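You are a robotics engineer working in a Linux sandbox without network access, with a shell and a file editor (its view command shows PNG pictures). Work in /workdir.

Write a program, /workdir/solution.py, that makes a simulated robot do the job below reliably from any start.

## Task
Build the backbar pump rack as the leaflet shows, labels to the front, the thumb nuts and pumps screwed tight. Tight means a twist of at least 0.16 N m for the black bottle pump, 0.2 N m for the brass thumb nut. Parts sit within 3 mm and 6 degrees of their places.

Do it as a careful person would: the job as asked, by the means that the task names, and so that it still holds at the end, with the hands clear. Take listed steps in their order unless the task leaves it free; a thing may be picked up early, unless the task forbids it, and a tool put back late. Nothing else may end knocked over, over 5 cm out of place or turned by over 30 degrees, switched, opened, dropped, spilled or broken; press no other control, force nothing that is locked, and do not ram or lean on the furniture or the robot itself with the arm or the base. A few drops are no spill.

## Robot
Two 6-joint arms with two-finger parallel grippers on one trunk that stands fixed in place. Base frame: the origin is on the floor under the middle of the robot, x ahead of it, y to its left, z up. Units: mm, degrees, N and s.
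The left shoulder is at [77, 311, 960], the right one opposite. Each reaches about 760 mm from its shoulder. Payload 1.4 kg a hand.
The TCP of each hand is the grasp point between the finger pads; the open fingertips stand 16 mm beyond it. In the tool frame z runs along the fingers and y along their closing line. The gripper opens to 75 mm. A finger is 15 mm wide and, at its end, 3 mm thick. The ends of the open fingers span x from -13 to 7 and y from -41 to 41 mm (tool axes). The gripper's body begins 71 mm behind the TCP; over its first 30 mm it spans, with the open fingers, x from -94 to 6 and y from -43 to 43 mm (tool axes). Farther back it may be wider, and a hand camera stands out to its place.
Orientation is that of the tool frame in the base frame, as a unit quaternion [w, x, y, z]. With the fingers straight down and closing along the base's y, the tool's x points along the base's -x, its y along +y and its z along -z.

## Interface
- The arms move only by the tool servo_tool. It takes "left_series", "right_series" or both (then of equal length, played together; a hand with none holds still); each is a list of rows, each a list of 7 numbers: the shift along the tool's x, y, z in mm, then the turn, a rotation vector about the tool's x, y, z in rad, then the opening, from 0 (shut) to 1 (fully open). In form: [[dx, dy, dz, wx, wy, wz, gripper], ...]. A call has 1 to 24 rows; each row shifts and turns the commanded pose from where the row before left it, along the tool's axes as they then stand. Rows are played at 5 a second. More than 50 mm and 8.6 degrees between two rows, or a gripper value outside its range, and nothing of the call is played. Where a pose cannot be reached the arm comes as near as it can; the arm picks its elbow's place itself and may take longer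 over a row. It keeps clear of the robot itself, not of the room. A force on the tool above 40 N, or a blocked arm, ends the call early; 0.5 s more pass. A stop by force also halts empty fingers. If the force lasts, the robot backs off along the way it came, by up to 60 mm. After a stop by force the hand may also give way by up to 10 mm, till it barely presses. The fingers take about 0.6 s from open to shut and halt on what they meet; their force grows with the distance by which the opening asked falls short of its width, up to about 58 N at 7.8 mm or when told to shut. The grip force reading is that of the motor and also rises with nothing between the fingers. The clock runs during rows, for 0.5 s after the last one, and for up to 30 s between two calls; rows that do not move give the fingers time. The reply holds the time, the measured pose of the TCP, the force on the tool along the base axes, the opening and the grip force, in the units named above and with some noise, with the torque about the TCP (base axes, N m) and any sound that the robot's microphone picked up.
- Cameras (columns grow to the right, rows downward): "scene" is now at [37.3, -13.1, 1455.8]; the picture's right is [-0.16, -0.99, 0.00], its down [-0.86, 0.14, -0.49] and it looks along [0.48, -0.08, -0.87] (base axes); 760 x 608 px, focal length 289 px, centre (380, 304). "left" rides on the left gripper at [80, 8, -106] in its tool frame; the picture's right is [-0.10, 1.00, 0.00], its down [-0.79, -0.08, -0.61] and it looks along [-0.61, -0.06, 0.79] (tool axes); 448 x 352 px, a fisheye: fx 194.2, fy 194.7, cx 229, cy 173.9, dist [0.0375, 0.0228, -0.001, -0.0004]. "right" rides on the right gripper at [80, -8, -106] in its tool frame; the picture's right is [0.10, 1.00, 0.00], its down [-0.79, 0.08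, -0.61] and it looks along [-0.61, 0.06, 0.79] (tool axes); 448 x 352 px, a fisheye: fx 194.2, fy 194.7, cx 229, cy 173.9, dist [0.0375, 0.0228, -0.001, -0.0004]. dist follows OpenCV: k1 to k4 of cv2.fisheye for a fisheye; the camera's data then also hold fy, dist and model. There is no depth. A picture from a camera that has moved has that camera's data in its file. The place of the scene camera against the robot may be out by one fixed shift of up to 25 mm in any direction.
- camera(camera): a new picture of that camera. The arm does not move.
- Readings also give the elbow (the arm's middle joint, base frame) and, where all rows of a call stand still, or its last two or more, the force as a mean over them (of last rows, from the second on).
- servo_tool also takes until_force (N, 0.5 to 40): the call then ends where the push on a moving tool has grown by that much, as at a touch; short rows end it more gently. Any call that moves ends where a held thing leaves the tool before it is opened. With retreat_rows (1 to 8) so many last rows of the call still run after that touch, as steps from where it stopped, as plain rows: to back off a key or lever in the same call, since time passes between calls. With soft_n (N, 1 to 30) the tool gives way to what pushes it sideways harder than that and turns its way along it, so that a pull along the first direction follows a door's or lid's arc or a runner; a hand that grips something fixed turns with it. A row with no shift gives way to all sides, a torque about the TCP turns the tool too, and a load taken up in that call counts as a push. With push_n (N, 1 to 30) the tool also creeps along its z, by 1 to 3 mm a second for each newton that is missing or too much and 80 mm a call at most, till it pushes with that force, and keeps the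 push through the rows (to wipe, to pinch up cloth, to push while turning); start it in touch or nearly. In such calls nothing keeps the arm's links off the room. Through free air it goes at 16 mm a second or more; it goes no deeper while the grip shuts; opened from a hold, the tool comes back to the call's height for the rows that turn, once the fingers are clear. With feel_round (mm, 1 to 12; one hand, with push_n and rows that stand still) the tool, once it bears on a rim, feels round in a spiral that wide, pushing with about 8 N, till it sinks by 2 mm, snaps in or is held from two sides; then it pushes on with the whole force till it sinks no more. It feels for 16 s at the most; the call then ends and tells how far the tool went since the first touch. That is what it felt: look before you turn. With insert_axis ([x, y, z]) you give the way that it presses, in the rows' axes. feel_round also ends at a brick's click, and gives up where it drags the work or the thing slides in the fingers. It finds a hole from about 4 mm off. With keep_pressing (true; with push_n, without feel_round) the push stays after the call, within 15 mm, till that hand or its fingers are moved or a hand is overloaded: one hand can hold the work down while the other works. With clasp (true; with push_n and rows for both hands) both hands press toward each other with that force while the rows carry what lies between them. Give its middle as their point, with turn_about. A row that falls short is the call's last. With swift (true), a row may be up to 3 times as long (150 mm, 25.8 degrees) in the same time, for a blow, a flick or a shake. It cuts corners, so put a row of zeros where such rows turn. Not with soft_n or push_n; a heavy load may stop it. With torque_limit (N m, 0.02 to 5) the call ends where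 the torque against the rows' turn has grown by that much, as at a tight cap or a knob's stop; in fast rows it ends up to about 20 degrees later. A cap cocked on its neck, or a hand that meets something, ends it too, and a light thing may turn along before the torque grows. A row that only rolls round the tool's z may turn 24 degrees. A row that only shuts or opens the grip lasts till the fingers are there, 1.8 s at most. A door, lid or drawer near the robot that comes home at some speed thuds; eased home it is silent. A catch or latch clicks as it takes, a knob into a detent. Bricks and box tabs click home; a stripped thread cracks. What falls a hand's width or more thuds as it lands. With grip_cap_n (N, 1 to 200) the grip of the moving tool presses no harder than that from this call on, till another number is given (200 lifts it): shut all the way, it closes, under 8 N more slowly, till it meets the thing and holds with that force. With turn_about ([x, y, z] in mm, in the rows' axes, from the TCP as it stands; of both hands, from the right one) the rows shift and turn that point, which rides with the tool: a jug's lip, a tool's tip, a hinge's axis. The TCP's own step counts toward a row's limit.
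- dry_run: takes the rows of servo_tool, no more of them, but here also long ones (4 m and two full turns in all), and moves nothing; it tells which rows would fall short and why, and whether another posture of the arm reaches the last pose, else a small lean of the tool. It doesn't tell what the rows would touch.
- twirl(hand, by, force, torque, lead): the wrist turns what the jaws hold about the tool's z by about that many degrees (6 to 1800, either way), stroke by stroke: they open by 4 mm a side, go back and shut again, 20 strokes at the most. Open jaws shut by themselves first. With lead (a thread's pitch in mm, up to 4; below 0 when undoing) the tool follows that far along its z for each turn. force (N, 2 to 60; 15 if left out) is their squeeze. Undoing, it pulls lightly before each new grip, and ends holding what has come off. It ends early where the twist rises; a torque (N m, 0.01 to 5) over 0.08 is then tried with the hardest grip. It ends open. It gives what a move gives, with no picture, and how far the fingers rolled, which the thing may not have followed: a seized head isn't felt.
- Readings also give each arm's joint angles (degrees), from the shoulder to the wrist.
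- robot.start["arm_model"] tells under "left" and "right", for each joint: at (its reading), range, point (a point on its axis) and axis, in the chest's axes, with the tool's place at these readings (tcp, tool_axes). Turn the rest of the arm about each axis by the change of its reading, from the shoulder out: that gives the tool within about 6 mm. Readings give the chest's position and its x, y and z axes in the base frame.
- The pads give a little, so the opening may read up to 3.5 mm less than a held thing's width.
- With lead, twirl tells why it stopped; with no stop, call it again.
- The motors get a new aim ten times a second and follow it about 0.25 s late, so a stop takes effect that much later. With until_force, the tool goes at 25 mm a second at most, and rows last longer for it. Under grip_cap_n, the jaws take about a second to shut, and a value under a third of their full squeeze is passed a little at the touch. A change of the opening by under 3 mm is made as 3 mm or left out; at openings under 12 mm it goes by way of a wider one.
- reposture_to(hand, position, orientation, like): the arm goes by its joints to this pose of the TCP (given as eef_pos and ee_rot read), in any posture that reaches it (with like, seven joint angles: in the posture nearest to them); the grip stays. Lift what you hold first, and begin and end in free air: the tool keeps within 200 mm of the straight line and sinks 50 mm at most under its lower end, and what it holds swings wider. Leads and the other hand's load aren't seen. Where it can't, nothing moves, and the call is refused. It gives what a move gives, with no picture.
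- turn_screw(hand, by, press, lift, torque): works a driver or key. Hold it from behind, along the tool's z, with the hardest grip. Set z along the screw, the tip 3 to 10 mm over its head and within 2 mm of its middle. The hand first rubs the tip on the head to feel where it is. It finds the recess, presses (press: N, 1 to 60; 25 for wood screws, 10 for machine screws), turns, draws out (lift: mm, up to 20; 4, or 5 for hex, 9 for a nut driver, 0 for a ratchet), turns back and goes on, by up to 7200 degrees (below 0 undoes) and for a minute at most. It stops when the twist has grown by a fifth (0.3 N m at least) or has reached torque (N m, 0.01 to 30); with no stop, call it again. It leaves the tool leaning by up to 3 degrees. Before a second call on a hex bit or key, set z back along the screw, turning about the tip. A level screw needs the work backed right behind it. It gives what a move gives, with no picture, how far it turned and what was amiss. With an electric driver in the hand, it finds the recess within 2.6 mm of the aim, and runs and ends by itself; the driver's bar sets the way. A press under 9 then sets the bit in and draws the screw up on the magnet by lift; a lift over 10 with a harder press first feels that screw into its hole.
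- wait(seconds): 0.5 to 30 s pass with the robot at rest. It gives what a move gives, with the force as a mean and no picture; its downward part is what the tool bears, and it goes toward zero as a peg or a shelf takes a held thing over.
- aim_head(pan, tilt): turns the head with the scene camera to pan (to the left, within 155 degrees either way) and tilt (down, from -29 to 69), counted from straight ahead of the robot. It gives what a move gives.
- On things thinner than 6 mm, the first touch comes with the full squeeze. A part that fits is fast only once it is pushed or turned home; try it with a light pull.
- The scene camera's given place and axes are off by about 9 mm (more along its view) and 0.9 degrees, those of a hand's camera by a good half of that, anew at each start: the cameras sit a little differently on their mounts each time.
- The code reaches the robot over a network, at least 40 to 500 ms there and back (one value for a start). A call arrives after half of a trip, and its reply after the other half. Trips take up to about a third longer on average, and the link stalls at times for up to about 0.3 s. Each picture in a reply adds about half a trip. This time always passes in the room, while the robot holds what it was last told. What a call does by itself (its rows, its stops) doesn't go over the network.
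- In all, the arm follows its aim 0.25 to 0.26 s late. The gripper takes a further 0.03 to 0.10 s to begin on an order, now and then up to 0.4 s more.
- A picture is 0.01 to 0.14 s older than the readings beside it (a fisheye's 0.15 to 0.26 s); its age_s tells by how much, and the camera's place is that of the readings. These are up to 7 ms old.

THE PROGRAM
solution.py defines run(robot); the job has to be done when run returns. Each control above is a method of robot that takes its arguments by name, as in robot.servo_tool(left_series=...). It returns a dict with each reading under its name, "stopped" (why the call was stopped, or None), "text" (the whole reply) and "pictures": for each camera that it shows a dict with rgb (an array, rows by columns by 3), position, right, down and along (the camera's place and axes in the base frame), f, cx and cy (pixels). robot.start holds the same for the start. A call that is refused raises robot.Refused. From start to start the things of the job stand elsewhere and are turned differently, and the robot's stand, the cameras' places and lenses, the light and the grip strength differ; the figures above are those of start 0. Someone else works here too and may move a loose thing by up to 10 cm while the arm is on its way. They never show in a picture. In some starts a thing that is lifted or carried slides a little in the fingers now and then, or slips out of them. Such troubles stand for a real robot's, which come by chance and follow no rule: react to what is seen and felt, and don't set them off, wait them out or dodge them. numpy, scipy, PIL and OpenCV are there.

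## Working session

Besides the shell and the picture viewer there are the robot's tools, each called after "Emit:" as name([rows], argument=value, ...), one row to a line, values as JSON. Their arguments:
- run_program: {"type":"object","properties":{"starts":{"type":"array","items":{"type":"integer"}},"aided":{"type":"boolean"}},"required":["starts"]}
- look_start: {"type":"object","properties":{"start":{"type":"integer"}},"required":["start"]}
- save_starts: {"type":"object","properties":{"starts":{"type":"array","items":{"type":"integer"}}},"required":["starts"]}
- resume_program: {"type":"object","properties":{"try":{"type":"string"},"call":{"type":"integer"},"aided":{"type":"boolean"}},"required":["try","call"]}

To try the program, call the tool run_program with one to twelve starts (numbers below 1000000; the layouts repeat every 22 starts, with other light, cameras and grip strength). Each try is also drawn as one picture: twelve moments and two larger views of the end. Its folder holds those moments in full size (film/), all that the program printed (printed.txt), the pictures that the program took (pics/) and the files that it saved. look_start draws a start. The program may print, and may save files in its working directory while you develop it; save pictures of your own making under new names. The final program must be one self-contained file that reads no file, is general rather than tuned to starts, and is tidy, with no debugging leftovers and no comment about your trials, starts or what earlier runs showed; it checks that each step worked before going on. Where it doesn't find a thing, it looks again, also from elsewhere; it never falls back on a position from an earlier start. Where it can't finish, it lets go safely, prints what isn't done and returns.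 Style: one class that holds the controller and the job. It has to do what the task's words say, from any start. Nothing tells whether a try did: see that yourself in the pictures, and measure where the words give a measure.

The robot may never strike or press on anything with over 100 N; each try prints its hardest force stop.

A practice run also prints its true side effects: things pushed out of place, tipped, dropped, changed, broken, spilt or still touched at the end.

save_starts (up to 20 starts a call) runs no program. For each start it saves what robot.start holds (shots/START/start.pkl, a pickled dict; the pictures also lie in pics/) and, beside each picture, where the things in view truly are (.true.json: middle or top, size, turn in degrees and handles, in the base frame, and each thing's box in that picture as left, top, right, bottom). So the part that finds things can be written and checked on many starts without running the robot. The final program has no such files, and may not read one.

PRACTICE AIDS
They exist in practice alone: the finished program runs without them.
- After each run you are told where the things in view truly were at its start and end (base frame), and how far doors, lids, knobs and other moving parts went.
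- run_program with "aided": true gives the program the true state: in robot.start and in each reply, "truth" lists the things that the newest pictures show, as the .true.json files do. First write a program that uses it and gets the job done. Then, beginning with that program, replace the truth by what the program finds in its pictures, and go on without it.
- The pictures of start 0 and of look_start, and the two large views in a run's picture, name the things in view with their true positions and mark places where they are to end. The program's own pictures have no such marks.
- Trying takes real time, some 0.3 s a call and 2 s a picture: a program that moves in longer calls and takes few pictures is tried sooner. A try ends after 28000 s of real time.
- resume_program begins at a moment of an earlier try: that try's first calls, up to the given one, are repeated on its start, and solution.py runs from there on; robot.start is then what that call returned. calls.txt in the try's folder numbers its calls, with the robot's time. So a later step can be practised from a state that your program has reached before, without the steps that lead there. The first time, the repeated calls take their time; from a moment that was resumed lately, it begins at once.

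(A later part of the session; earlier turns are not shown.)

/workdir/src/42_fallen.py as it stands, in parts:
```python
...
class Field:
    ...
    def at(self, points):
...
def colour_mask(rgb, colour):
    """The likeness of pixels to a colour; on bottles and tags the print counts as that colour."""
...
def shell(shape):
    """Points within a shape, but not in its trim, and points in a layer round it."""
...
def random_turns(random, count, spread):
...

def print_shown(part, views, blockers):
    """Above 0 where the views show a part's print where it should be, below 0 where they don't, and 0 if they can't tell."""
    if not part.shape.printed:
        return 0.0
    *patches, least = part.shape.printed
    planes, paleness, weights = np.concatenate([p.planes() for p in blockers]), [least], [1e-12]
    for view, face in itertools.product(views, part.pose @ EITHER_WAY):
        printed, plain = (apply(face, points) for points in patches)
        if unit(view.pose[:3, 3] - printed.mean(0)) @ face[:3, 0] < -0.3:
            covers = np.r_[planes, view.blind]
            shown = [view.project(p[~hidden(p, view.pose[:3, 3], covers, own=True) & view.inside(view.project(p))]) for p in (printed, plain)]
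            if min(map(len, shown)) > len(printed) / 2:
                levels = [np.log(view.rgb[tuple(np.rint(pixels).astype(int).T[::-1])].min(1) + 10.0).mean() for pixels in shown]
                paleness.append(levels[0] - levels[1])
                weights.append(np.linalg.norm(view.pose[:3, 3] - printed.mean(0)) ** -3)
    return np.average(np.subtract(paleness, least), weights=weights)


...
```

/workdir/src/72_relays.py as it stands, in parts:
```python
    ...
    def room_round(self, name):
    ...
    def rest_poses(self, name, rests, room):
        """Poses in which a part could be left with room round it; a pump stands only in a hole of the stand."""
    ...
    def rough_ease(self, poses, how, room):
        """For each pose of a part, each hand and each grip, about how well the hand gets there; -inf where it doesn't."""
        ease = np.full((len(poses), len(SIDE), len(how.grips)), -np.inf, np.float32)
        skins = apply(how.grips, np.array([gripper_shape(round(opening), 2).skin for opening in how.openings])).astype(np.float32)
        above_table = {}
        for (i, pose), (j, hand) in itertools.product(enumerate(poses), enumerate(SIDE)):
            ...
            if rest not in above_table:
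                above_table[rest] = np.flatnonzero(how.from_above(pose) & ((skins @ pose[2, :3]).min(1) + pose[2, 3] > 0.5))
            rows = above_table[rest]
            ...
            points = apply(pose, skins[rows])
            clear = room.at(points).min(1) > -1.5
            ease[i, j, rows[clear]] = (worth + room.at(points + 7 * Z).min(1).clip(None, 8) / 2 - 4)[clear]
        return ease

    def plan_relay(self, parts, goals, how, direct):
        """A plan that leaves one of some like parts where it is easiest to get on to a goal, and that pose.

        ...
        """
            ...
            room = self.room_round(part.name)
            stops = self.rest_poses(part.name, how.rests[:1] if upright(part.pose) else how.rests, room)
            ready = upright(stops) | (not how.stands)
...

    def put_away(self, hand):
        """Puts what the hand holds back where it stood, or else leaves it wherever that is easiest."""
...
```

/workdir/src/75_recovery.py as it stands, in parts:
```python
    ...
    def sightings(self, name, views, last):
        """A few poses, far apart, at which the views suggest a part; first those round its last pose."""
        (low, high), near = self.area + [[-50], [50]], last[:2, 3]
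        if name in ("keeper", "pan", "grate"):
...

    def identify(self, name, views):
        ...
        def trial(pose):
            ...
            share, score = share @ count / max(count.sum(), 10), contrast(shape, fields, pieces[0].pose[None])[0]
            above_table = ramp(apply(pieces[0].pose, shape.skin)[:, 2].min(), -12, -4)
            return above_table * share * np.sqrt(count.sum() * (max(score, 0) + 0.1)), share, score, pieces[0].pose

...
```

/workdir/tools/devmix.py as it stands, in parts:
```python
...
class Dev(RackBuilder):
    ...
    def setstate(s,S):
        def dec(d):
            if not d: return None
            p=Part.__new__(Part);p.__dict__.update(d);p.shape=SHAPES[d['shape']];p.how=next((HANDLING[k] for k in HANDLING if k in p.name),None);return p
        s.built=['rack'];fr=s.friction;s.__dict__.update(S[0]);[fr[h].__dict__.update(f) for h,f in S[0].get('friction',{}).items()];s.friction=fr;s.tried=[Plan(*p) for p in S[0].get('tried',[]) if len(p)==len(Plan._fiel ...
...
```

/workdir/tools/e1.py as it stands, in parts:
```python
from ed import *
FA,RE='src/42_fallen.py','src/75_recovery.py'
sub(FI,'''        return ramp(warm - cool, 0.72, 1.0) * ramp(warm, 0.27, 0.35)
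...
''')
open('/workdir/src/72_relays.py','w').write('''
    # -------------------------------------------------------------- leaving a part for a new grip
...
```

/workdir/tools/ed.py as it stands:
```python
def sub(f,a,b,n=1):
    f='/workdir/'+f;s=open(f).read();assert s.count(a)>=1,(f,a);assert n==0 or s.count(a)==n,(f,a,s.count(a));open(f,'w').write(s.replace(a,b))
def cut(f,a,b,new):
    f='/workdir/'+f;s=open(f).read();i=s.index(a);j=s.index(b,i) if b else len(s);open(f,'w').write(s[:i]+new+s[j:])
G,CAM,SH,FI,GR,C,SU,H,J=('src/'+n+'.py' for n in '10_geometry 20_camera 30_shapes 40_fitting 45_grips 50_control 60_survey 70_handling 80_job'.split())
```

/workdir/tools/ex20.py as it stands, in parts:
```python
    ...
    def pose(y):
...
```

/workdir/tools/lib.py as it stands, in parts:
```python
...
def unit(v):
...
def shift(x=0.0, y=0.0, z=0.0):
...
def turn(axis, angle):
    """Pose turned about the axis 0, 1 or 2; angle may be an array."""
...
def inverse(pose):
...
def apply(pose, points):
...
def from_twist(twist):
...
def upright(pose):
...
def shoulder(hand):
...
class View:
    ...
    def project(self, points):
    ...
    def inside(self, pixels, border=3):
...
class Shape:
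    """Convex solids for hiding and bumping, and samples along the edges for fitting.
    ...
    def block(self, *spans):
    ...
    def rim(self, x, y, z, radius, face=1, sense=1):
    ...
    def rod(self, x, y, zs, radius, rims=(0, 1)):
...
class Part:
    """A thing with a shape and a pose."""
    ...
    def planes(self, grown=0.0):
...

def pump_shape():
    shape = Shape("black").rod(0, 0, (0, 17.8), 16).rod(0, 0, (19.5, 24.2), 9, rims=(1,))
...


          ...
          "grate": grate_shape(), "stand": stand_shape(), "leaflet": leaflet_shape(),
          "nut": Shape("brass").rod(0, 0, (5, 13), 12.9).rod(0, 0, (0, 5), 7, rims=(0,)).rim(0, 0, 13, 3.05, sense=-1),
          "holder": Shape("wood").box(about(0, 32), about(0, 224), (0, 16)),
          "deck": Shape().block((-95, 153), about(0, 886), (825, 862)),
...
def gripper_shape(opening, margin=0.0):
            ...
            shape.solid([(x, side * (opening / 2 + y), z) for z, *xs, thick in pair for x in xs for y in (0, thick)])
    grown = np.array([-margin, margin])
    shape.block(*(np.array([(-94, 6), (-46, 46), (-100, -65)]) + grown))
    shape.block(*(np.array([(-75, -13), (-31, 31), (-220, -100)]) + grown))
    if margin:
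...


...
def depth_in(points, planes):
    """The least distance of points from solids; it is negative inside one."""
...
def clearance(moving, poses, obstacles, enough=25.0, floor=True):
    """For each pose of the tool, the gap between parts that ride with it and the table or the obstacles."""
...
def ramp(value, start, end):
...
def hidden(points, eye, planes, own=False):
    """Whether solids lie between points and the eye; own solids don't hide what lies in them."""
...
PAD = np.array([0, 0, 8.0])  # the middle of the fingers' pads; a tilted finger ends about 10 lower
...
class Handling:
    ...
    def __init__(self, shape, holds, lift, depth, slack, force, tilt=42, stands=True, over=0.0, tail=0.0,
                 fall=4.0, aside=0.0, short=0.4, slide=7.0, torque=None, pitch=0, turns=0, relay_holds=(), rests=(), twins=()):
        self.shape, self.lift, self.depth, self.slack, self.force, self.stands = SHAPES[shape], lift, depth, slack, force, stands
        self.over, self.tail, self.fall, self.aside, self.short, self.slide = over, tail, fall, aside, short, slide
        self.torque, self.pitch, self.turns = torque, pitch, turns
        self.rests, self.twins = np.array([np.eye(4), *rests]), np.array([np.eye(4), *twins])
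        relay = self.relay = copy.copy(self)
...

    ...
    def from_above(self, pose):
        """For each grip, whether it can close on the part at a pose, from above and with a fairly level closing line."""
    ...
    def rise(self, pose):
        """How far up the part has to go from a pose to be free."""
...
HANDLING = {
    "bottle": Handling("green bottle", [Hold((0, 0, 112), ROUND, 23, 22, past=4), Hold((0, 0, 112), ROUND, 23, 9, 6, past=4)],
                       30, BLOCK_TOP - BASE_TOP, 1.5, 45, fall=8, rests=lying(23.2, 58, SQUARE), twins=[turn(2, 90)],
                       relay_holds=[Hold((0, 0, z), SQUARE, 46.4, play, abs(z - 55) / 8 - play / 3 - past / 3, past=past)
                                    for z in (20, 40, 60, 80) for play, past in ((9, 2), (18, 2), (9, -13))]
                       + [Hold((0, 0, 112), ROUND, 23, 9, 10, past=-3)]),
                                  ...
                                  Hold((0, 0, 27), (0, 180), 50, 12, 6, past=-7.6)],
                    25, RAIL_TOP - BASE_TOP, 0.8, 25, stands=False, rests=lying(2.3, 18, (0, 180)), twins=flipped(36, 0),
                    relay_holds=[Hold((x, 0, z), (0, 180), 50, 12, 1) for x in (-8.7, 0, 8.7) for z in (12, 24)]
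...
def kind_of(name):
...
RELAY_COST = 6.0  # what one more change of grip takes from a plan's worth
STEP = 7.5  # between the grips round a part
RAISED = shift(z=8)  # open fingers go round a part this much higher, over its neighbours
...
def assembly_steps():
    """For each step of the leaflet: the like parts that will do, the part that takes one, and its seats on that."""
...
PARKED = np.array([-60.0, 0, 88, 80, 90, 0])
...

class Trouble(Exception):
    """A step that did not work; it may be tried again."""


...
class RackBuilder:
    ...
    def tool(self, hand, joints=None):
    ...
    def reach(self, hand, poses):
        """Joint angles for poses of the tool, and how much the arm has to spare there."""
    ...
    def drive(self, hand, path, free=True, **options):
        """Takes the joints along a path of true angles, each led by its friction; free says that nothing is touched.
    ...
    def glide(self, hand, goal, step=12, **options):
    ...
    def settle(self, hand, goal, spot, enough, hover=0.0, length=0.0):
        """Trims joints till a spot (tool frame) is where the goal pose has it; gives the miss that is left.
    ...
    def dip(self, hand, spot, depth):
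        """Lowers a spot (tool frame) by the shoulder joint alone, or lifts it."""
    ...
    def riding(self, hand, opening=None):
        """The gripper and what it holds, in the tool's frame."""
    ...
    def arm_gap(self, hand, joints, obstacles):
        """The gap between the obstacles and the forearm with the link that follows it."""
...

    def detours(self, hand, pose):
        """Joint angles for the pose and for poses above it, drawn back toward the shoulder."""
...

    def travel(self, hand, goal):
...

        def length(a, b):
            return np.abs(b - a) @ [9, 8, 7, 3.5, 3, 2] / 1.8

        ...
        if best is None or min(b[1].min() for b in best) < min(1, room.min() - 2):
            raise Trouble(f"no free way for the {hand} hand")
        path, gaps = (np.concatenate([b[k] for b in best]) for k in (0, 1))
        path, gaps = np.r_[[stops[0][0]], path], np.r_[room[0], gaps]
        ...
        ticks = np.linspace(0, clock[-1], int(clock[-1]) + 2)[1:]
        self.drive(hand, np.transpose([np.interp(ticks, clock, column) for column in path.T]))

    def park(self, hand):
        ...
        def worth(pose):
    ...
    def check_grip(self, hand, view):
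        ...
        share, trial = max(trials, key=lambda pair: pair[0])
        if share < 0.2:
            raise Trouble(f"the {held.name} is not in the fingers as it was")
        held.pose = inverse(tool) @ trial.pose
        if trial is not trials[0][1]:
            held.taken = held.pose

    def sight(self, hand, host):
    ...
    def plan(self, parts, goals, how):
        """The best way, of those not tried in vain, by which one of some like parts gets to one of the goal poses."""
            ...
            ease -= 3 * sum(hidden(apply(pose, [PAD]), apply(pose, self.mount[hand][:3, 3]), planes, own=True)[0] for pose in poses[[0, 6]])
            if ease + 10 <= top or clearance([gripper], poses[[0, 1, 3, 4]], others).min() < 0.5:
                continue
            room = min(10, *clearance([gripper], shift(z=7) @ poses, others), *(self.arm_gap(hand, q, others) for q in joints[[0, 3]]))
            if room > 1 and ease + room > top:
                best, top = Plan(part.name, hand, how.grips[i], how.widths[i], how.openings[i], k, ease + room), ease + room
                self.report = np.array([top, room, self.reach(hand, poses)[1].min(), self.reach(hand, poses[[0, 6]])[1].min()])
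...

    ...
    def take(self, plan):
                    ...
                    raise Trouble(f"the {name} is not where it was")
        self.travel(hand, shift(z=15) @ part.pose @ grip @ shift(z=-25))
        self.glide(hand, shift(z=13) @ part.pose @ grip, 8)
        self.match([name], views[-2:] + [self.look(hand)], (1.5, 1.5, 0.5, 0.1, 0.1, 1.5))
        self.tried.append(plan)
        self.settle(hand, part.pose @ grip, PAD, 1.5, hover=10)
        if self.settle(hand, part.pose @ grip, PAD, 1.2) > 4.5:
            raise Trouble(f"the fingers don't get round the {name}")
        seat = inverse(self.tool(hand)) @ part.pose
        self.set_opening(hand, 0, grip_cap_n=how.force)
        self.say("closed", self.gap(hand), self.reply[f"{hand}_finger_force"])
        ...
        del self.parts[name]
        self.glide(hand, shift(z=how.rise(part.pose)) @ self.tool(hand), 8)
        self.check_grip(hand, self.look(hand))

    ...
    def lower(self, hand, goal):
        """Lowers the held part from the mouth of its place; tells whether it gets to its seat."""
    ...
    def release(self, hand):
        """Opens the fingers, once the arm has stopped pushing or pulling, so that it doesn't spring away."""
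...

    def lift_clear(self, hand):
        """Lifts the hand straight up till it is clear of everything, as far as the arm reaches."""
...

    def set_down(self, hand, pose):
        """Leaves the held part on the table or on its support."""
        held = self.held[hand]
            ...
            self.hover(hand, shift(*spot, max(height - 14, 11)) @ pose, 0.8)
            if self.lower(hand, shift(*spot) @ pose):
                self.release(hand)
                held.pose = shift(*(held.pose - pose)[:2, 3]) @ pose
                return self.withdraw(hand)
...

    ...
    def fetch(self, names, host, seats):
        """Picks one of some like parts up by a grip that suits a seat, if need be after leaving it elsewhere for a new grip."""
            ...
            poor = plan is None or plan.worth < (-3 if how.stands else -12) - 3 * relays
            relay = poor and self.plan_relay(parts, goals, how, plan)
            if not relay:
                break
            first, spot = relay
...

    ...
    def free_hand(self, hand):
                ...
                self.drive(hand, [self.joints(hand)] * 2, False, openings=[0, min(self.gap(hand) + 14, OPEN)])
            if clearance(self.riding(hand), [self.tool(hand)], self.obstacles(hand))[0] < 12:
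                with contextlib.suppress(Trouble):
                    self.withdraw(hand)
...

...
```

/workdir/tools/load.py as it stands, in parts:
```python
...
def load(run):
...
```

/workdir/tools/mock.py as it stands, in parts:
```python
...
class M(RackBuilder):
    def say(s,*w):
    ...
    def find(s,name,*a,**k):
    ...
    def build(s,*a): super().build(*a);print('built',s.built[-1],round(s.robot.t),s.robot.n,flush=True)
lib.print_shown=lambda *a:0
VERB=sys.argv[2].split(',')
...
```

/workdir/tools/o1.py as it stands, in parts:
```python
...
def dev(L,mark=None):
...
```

```bash
cd /workdir/tools && cat > e39.py <<'EOF'
from ed import *
F,R,V='src/42_fallen.py','src/72_relays.py','src/75_recovery.py'
sub(SH,"""    grown = np.array([-margin, margin])
""","""    grown = np.array([-margin, margin])
    shape.block((-90, -55), (-46, 46), (-66, -56))
""")
sub(SH,"""          "nut": Shape("brass").rod(0, 0, (5, 13), 12.9).rod(0, 0, (0, 5), 7, rims=(0,)).rim(0, 0, 13, 3.05, sense=-1),
""","""          "nut": nut_shape(),
""")
sub(SH,"""def pump_shape():""","""def nut_shape():
    shape = Shape("brass").rod(0, 0, (5, 13), 12.9).rod(0, 0, (0, 5), 7, rims=(0,))
    return shape.rim(0, 0, 13, 3.05, sense=-1).rim(0, 0, 0, 3.05, face=-1, sense=-1)


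def pump_shape():""")
cut(C,"    def detours(","        def length(a, b):",'''    def detours(self, hand, pose, extra):
        """Joint angles for the pose, for poses above it, drawn back toward the shoulder, and for so many anywhere round it."""
        back = unit((apply(self.base[hand], shoulder(hand)) - pose[:3, 3]) * [1, 1, 0])
        found, random = [self.reach(hand, pose)[0]], np.random.default_rng(0)
        moves = [(lift * Z + pull * back, np.eye(4)) for lift, pull in DETOURS]
        moves += zip(random.uniform((-1, -1, 0), 1, (extra, 3)) * random.uniform(30, 160, (extra, 1)), random_turns(random, extra, 10))
        for offset, tip in moves:
            joints, spare = self.reach(hand, shift(*offset) @ pose @ tip @ turn(1, np.array([0, -8, -16])))
            found += list(joints[spare > 3][:1])
        return found

    def route(self, hand, goal, extra):
        """Rows of joint angles for the shortest way found to a pose that keeps clear of everything, or None."""
        moving, obstacles, start = self.riding(hand), self.obstacles(hand), self.tool(hand)
        ends = np.array([start, goal])
        room = clearance(moving, ends, obstacles)
        stops = self.detours(hand, start, extra), self.detours(hand, goal, extra)

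''')
sub(C,"""            raise Trouble(f"no free way for the {hand} hand")
""","""            return None
""")
sub(C,"""        self.drive(hand, np.transpose([np.interp(ticks, clock, column) for column in path.T]))
""","""        return np.transpose([np.interp(ticks, clock, column) for column in path.T])

    def travel(self, hand, goal):
        for extra in (0, 70):
            path = self.route(hand, goal, extra)
            if path is not None:
                return self.drive(hand, path)
        raise Trouble(f"no free way for the {hand} hand")
""")
sub(C,"""

class Trouble(Exception):""","""# By how much a hand may be lifted and drawn back on its way.
DETOURS = ((30, 0), (70, 0), (120, 0), (170, 0), (30, 50), (80, 60), (140, 60), (200, 70), (150, 140), (260, 150))


class Trouble(Exception):""")
sub(F,"""def print_shown(""",'''def colour_shown(part, view):
    """The share of a held part's outline that its colour fills, as far as the gripper lets it be seen."""
    points = apply(part.pose, shell(part.shape)[0])
    pixels = view.project(points[~hidden(points, view.pose[:3, 3], view.blind)])
    likes = colour_mask(view.rgb, part.shape.colour)[tuple(np.rint(pixels[view.inside(pixels)]).astype(int).T[::-1])]
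    return (likes.sum() + 5) / (len(likes) + 5)


def print_shown(''')
sub(H,"""        if share < 0.2:
            raise Trouble(f"the {held.name} is not in the fingers as it was")
        held.pose = inverse(tool) @ trial.pose
        if trial is not trials[0][1]:
            held.taken = held.pose
""","""        self.say("colour", colour_shown(Part(held.name, held.shape, tool @ held.pose), view))
        if share > 0.2:
            held.pose = inverse(tool) @ trial.pose
            held.taken = held.taken if trial is trials[0][1] else held.pose
        elif colour_shown(Part(held.name, held.shape, tool @ held.pose), view) < 0.5:
            raise Trouble(f"the {held.name} is not in the fingers as it was")
""")
sub(H,"""            if ease + 10 <= top or clearance([gripper], poses[[0, 1, 3, 4]], others).min() < 0.5:
                continue
            room = min(10, *clearance([gripper], shift(z=7) @ poses, others), *(self.arm_gap(hand, q, others) for q in joints[[0, 3]]))
            if room > 1 and ease + room > top:
""","""            gap = clearance([gripper], poses[[0, 1, 3, 4]], others).min() if ease + 10 > top else -np.inf
            ease -= (gap < 0.5) * (GRAZING_COST - 4 * gap)
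            if gap < -2.5 or ease + 10 <= top:
                continue
            room = min(10, *clearance([gripper], shift(z=7) @ poses, others), *(self.arm_gap(hand, q, others) for q in joints[[0, 3]]))
            if room > (1 if gap >= 0.5 else -2) and ease + room > top:
""")
sub(GR,"""STEP = 7.5""","""GRAZING_COST = 20.0  # and what it takes if a finger may brush something
STEP = 7.5""")
sub(H,"""        self.travel(hand, shift(z=15) @ part.pose @ grip @ shift(z=-25))
""","""        self.tried.append(plan)
        self.travel(hand, shift(z=15) @ part.pose @ grip @ shift(z=-25))
""")
sub(H,"""        self.tried.append(plan)
        self.settle(hand, part.pose @ grip, PAD, 1.5, hover=10)""","""        self.settle(hand, part.pose @ grip, PAD, 1.5, hover=10)""")
sub(H,"""        seat = inverse(self.tool(hand)) @ part.pose
""","""        heights = apply(part.pose, part.shape.skin)[:, 2]
        if np.ptp(heights) < 8 and heights.min() < 10:  # the fingertips go down to what a flat part lies on
            self.dip(hand, PAD, 3.5)
        seat = inverse(self.tool(hand)) @ part.pose
""")
sub(H,"""        self.glide(hand, shift(z=how.rise(part.pose)) @ self.tool(hand), 8)
""","""        if upright(part.pose):
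            self.glide(hand, shift(z=how.rise(part.pose)) @ self.tool(hand), 8)
        else:
            self.lift_clear(hand, 20)
""")
cut(H,"    def lift_clear(","    def set_down(",'''    def lift_clear(self, hand, enough=9):
        """Lifts the hand straight up till it is clear of everything, as far as the arm reaches and nothing is in the way."""
        poses = shift(z=np.arange(0, 141, 5.0)) @ self.tool(hand)
        joints, spare = self.reach(hand, poses)
        gaps = clearance(self.riding(hand), poses, self.obstacles(hand), enough)
        count = 1 + np.cumprod((spare[1:] > 0) & (gaps[1:] > min(gaps[0], 3) - 3)).sum()
        self.drive(hand, joints[:gaps[:count].argmax() + 1])

''')
sub(H,'''        """Leaves the held part on the table or on its support."""''','''        """Leaves the held part where it comes to rest at a pose; only a pump that is to stand has a hole to find."""''')
sub(H,"""            if self.lower(hand, shift(*spot) @ pose):
                self.release(hand)
                held.pose = shift(*(held.pose - pose)""","""            if self.lower(hand, shift(*spot) @ pose) or not (how.tail and upright(pose)):
                self.release(hand)
                held.pose = shift(*(held.pose - pose)""")
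sub(R,"""                above_table[rest] = np.flatnonzero(how.from_above(pose) & ((skins @ pose[2, :3]).min(1) + pose[2, 3] > 0.5))""",
"""                above_table[rest] = np.flatnonzero(how.from_above(pose) & (skins @ pose[2, :3] + pose[2, 3] > -1.5).all(1))""")
sub(R,"""            clear = room.at(points).min(1) > -1.5
            ease[i, j, rows[clear]] = (worth + room.at(points + 7 * Z).min(1).clip(None, 8) / 2 - 4)[clear]
""","""            gap = np.minimum(room.at(points), points[..., 2] - 2).min(1)
            worth += room.at(points + 7 * Z).min(1).clip(None, 8) / 2 - 4 - GRAZING_COST * (gap < -1.5)
            ease[i, j, rows[gap > -4.5]] = worth[gap > -4.5]
""")
sub(R,"how.rests[:1] if upright(part.pose) else how.rests, room)","how.rests[:1] if upright(part.pose) else how.rests[how.topples:], room)")
sub(R,"""    def put_away(""",'''    def plan_rescue(self, part):
        """A plan that takes a part out of a tight spot and lets go of it, turned as it is, where there is room; and that pose."""
        relay, room, points = HANDLING[kind_of(part.name)].relay, self.room_round(part.name), apply(part.pose, part.shape.skin)
        stops = self.rest_poses(part.name, [shift(*-points.mean(0)[:2], 6 - points[:, 2].min()) @ part.pose], room)
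        ease = (self.rough_ease(stops, relay, room) + self.rough_ease([part.pose], relay, room)).max((1, 2))
        ease += np.minimum(np.linalg.norm(apply(stops, part.shape.skin).mean(1) - points.mean(0), axis=1), 80) / 4
        plans = ((self.plan([part], stops[[k]], relay), stops[k]) for k in np.argsort(-ease)[:12] if np.isfinite(ease[k]))
        return next((pair for pair in plans if pair[0]), None)

    def put_away(''')
sub(GR,"""fall=4.0, aside=0.0,""","""topples=False, fall=4.0, aside=0.0,""")
sub(GR,"""        self.torque, self.pitch, self.turns = torque, pitch, turns
""","""        self.torque, self.pitch, self.turns, self.topples = torque, pitch, turns, topples
""")
sub(GR,"0.8, 25, stands=False, rests","0.8, 25, stands=False, topples=True, rests")
sub(J,"""            relay = poor and self.plan_relay(parts, goals, how, plan)
""","""            relay = poor and self.plan_relay(parts, goals, how, plan)
            relay = relay or not plan and self.plan_rescue(parts[0])
""")
sub(J,"""            if clearance(self.riding(hand), [self.tool(hand)], self.obstacles(hand))[0] < 12:
""","""            here, behind = clearance(self.riding(hand), self.tool(hand) @ shift(z=np.array([0, -30])), self.obstacles(hand))
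            if here < 12 and behind > min(here, 5) - 2:
""")
sub(V,"self.area + [[-50], [50]]","self.area + [[-50, -200], [100, 200]]")
sub(V,"""            above_table = ramp(apply(pieces[0].pose, shape.skin)[:, 2].min(), -12, -4)
            return above_table * share""","""            skin = apply(pieces[0].pose, shape.skin)
            resting = ramp(skin[:, 2].min(), -12, -4) * (1 - 0.4 * ramp(abs(min(skin[:, 2].min(), depth_in(skin, planes[:-1]))), 1.5, 4))
            return resting * share""")
EOF
python3 e39.py && cd .. && ./build.sh && cd tools && sed -i "s/^lib.print_shown=lambda \*a:0/lib.print_shown=lambda *a:0;lib.colour_shown=lambda *a:0/" mock.py && cat p1.py | head -30; cat > k9.py <<'EOF'
from o1 import *
import time
def quiet(d): d.say=lambda *w:print('   ',*[np.round(x,1) if isinstance(x,(float,np.ndarray,np.floating)) else x for x in w]);return d
for s,mark,step in (("32","recovered 4 1",3),("18","recovered 3 1",3),("14","recovered 3 2",7),("3","recovered 4 2",11),("41","recovered 5 1",4)):
    L=load(f'038_start{s}');d=quiet(dev(L,mark));names,host,seats=assembly_steps()[step]
    def take(plan): print('   TAKE',plan.name,plan.hand,plan.width,round(plan.worth,1));raise KeyboardInterrupt
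    d.take=take;t=time.time();print(s,mark)
    try: d.fetch(names,host,seats)
    except KeyboardInterrupt: pass
    except Trouble as e: print('   ',e)
    print('   ',round(time.time()-t))
for s,mark,g in (('16','trouble 6 0',None),('5','trouble 3 1',1)):
    L=load(f'038_start{s}');d=quiet(dev(L,mark));t=time.time();h='left'
    goal=d.tool(h,PARKED) if g is None else shift(z=34)@from_twist(np.array([-179.47,314.68,23.2,69.28,-69.28,69.28]))@inverse(d.held[h].pose)
    for e in (0,70):
        p=d.route(h,goal,e);print(s,e,p is not None and (len(p),clearance(d.riding(h),d.tool(h,p),d.obstacles(h)).round()),round(time.time()-t))
EOF
OMP_NUM_THREADS=1 python3 k9.py
```

```text
from s5 import *
from lay import things
def layout(s):
    T=things(s);P=sorted([t for t in T if 'bottle pump' in t['name']],key=lambda t:t['centre'][0])
    F=flat_pose(*P[1]['centre'][:2],740,P[0]['yaw']+90)@shift(15.5+5.6,-283.5)
    d=RackBuilder.__new__(RackBuilder);d.base={h:inverse(F) for h in SIDE};d.zeros={h:np.zeros(6) for h in SIDE};d.held=dict.fromkeys(SIDE)
    d.parts={'rack':Part('rack',SHAPES['rack'],np.eye(4)),'leaflet':Part('leaflet',SHAPES['leaflet'],shift(135)),'stand':Part('stand',SHAPES['stand'],shift(-12.5,283.5))}
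    cnt={};d.parts['deck']=Part('deck',SHAPES['deck'],inverse(F))
    for t in T:
        p=inverse(F)@flat_pose(*t['centre'][:2],740,t['yaw']+90);n=t['name'];w=n.split()
        if 'backbar' in n: k,z=w[0]+' bottle',0
        elif 'name tag' in n: k,z=w[0]+' tag',5
        elif 'keeper' in n: k,z='keeper',14
        elif 'pump' in n and 'bottle' in n: k,z='pump',103;p=p@shift(5.6)
        elif w[-1] in('pan','grate','nut','holder'): k,z=w[-1],0
        else: continue
        name=k
        if k in('pump','nut'): cnt[k]=cnt.get(k,0)+1;name=f'{k} {cnt[k]}'
        d.parts[name]=Part(name,SHAPES[k],p@shift(z=z))
    d.parts['rest']=Part('rest',SHAPES['rest'],d.parts['keeper'].pose@shift(z=-14))
    return d,F
def steps():
    two=lambda *p:[shift(*p),shift(*p)@turn(2,180)]
    ys=(72,0,-72)
    return ([(f'{c} bottle',two(42,y,BASE_TOP)) for c,y in zip(COLOURS,ys)]+[('keeper',two(42,0,POST_TOP))]
      +[(f'nut {k+1}',list(shift(42,y,POST_TOP+PLATE)@turn(2,np.arange(0,360,30)))) for k,y in enumerate((123,-123))]
      +[(f'pump {k+1}',list(shift(42,y,115)@turn(2,np.arange(0,360,30)))) for k,y in enumerate(ys)]
      +[('pan',two(PAN_X,0,BASE_TOP)),('grate',two(PAN_X,0,BASE_TOP+2))]+[(f'{c} tag',[shift(SLOT_X,y,BASE_TOP)]) for c,y in zip(COLOURS,ys)])
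if __name__=='__main__':
  for s in map(int,sys.argv[1:]):
32 recovered 4 1
    relay -33.7 None
   TAKE keeper right 40.0 -39.7
    4
18 recovered 3 1
    relay -25.7 None
   TAKE keeper right 40.0 -31.7
    11
14 recovered 3 2
    relay -inf None
   TAKE pump 3 left 4.6 -2.4
    7
3 recovered 4 2
    relay -16.9 [-196.7  313.1    2.3  -46.7   80.9   46.7]
   TAKE purple tag left 50.0 -19.0
    4
41 recovered 5 1
    relay -14.7 [-162.6  354.2    0.     0.     0.    30. ]
   TAKE nut 1 left 25.5 -40.1
    58
16 0 False 0
16 70 (31, array([ 7., 10., 19., 18., 25., 25., 25., 25., 25., 25., 25., 25., 25., 25., 25., 25., 25., 25., 25., 25., 25., 25., 25., 25., 25., 25., 25., 25., 25., 25., 25.])) 5
5 0 False 1
5 70 False 32
```

```bash
cd /workdir; ls; wc -l src/*; cat build.sh; ls tools | tr '\n' ' '
```

```text
__pycache__
build.sh
mk.sh
old
pics
runs
shots
solution.py
src
start0
tools
v
   190 src/10_geometry.py
   160 src/20_camera.py
   257 src/30_shapes.py
   205 src/40_fitting.py
   142 src/42_fallen.py
   156 src/45_grips.py
   375 src/50_control.py
   127 src/60_survey.py
   470 src/70_handling.py
    99 src/72_relays.py
   118 src/75_recovery.py
   131 src/80_job.py
  2430 total
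#!/bin/bash
# build.sh            -> final solution.py ;  build.sh exp.py -> dev version with job(d)
cd /workdir
if [ $# -eq 0 ]; then cat src/*.py > solution.py; else cat src/*.py tools/devmix.py "$@" > solution.py; fi
cat src/*.py > tools/lib.py
python3 -m py_compile solution.py
b1.py b2.py b3.py b4.py ba.py c1.py c2.py c3.py c4.py c5.py c6.py c7.py cam.py cover.py cover2.py cover3.py crop.py dev.py devmix.py dims.py dr.py drop1.py drop2.py e1.py e2.py e3.py e39.py e4.py ed.py ex1.py ex10.py ex11.py ex12.py ex13.py ex14.py ex15.py ex16.py ex17.py ex18.py ex19.py ex2.py ex20.py ex3.py ex4.py ex5.py ex6.py ex7.py ex8.py ex9.py exc.py f1.py f2.py f_all.py f_dims.py f_fing.py f_parts.py fr1.py fr10.py fr11.py fr12.py fr13.py fr2.py fr3.py fr4.py fr5.py fr6.py fr7.py fr8.py fr9.py full1.py fv.py g1.py g2.py h1.py h2.py h3.py k1.py k10.py k2.py k3.py k4.py k5.py k6.py k7.py k8.py k9.py kfit.py kin.py kin0.py lay.py lib.py load.py m1.py m2.py m3.py m9.py mock.py mock_old.py mv.py o1.py o2.py o3.py old_shapes.py p1.py p2.py p3.py pk.sh plot.py pu.py q1.py q2.py q3.py q4.py q5.py q6.py recal.py s1.py s2.py s3.py s4.py s5.py s6.py s7.py sheet.py show.py sk.py starts.json t.py t1.py t2.py t3.py t4.py t5.py t6.py tr.py tr2.py var.py 
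```

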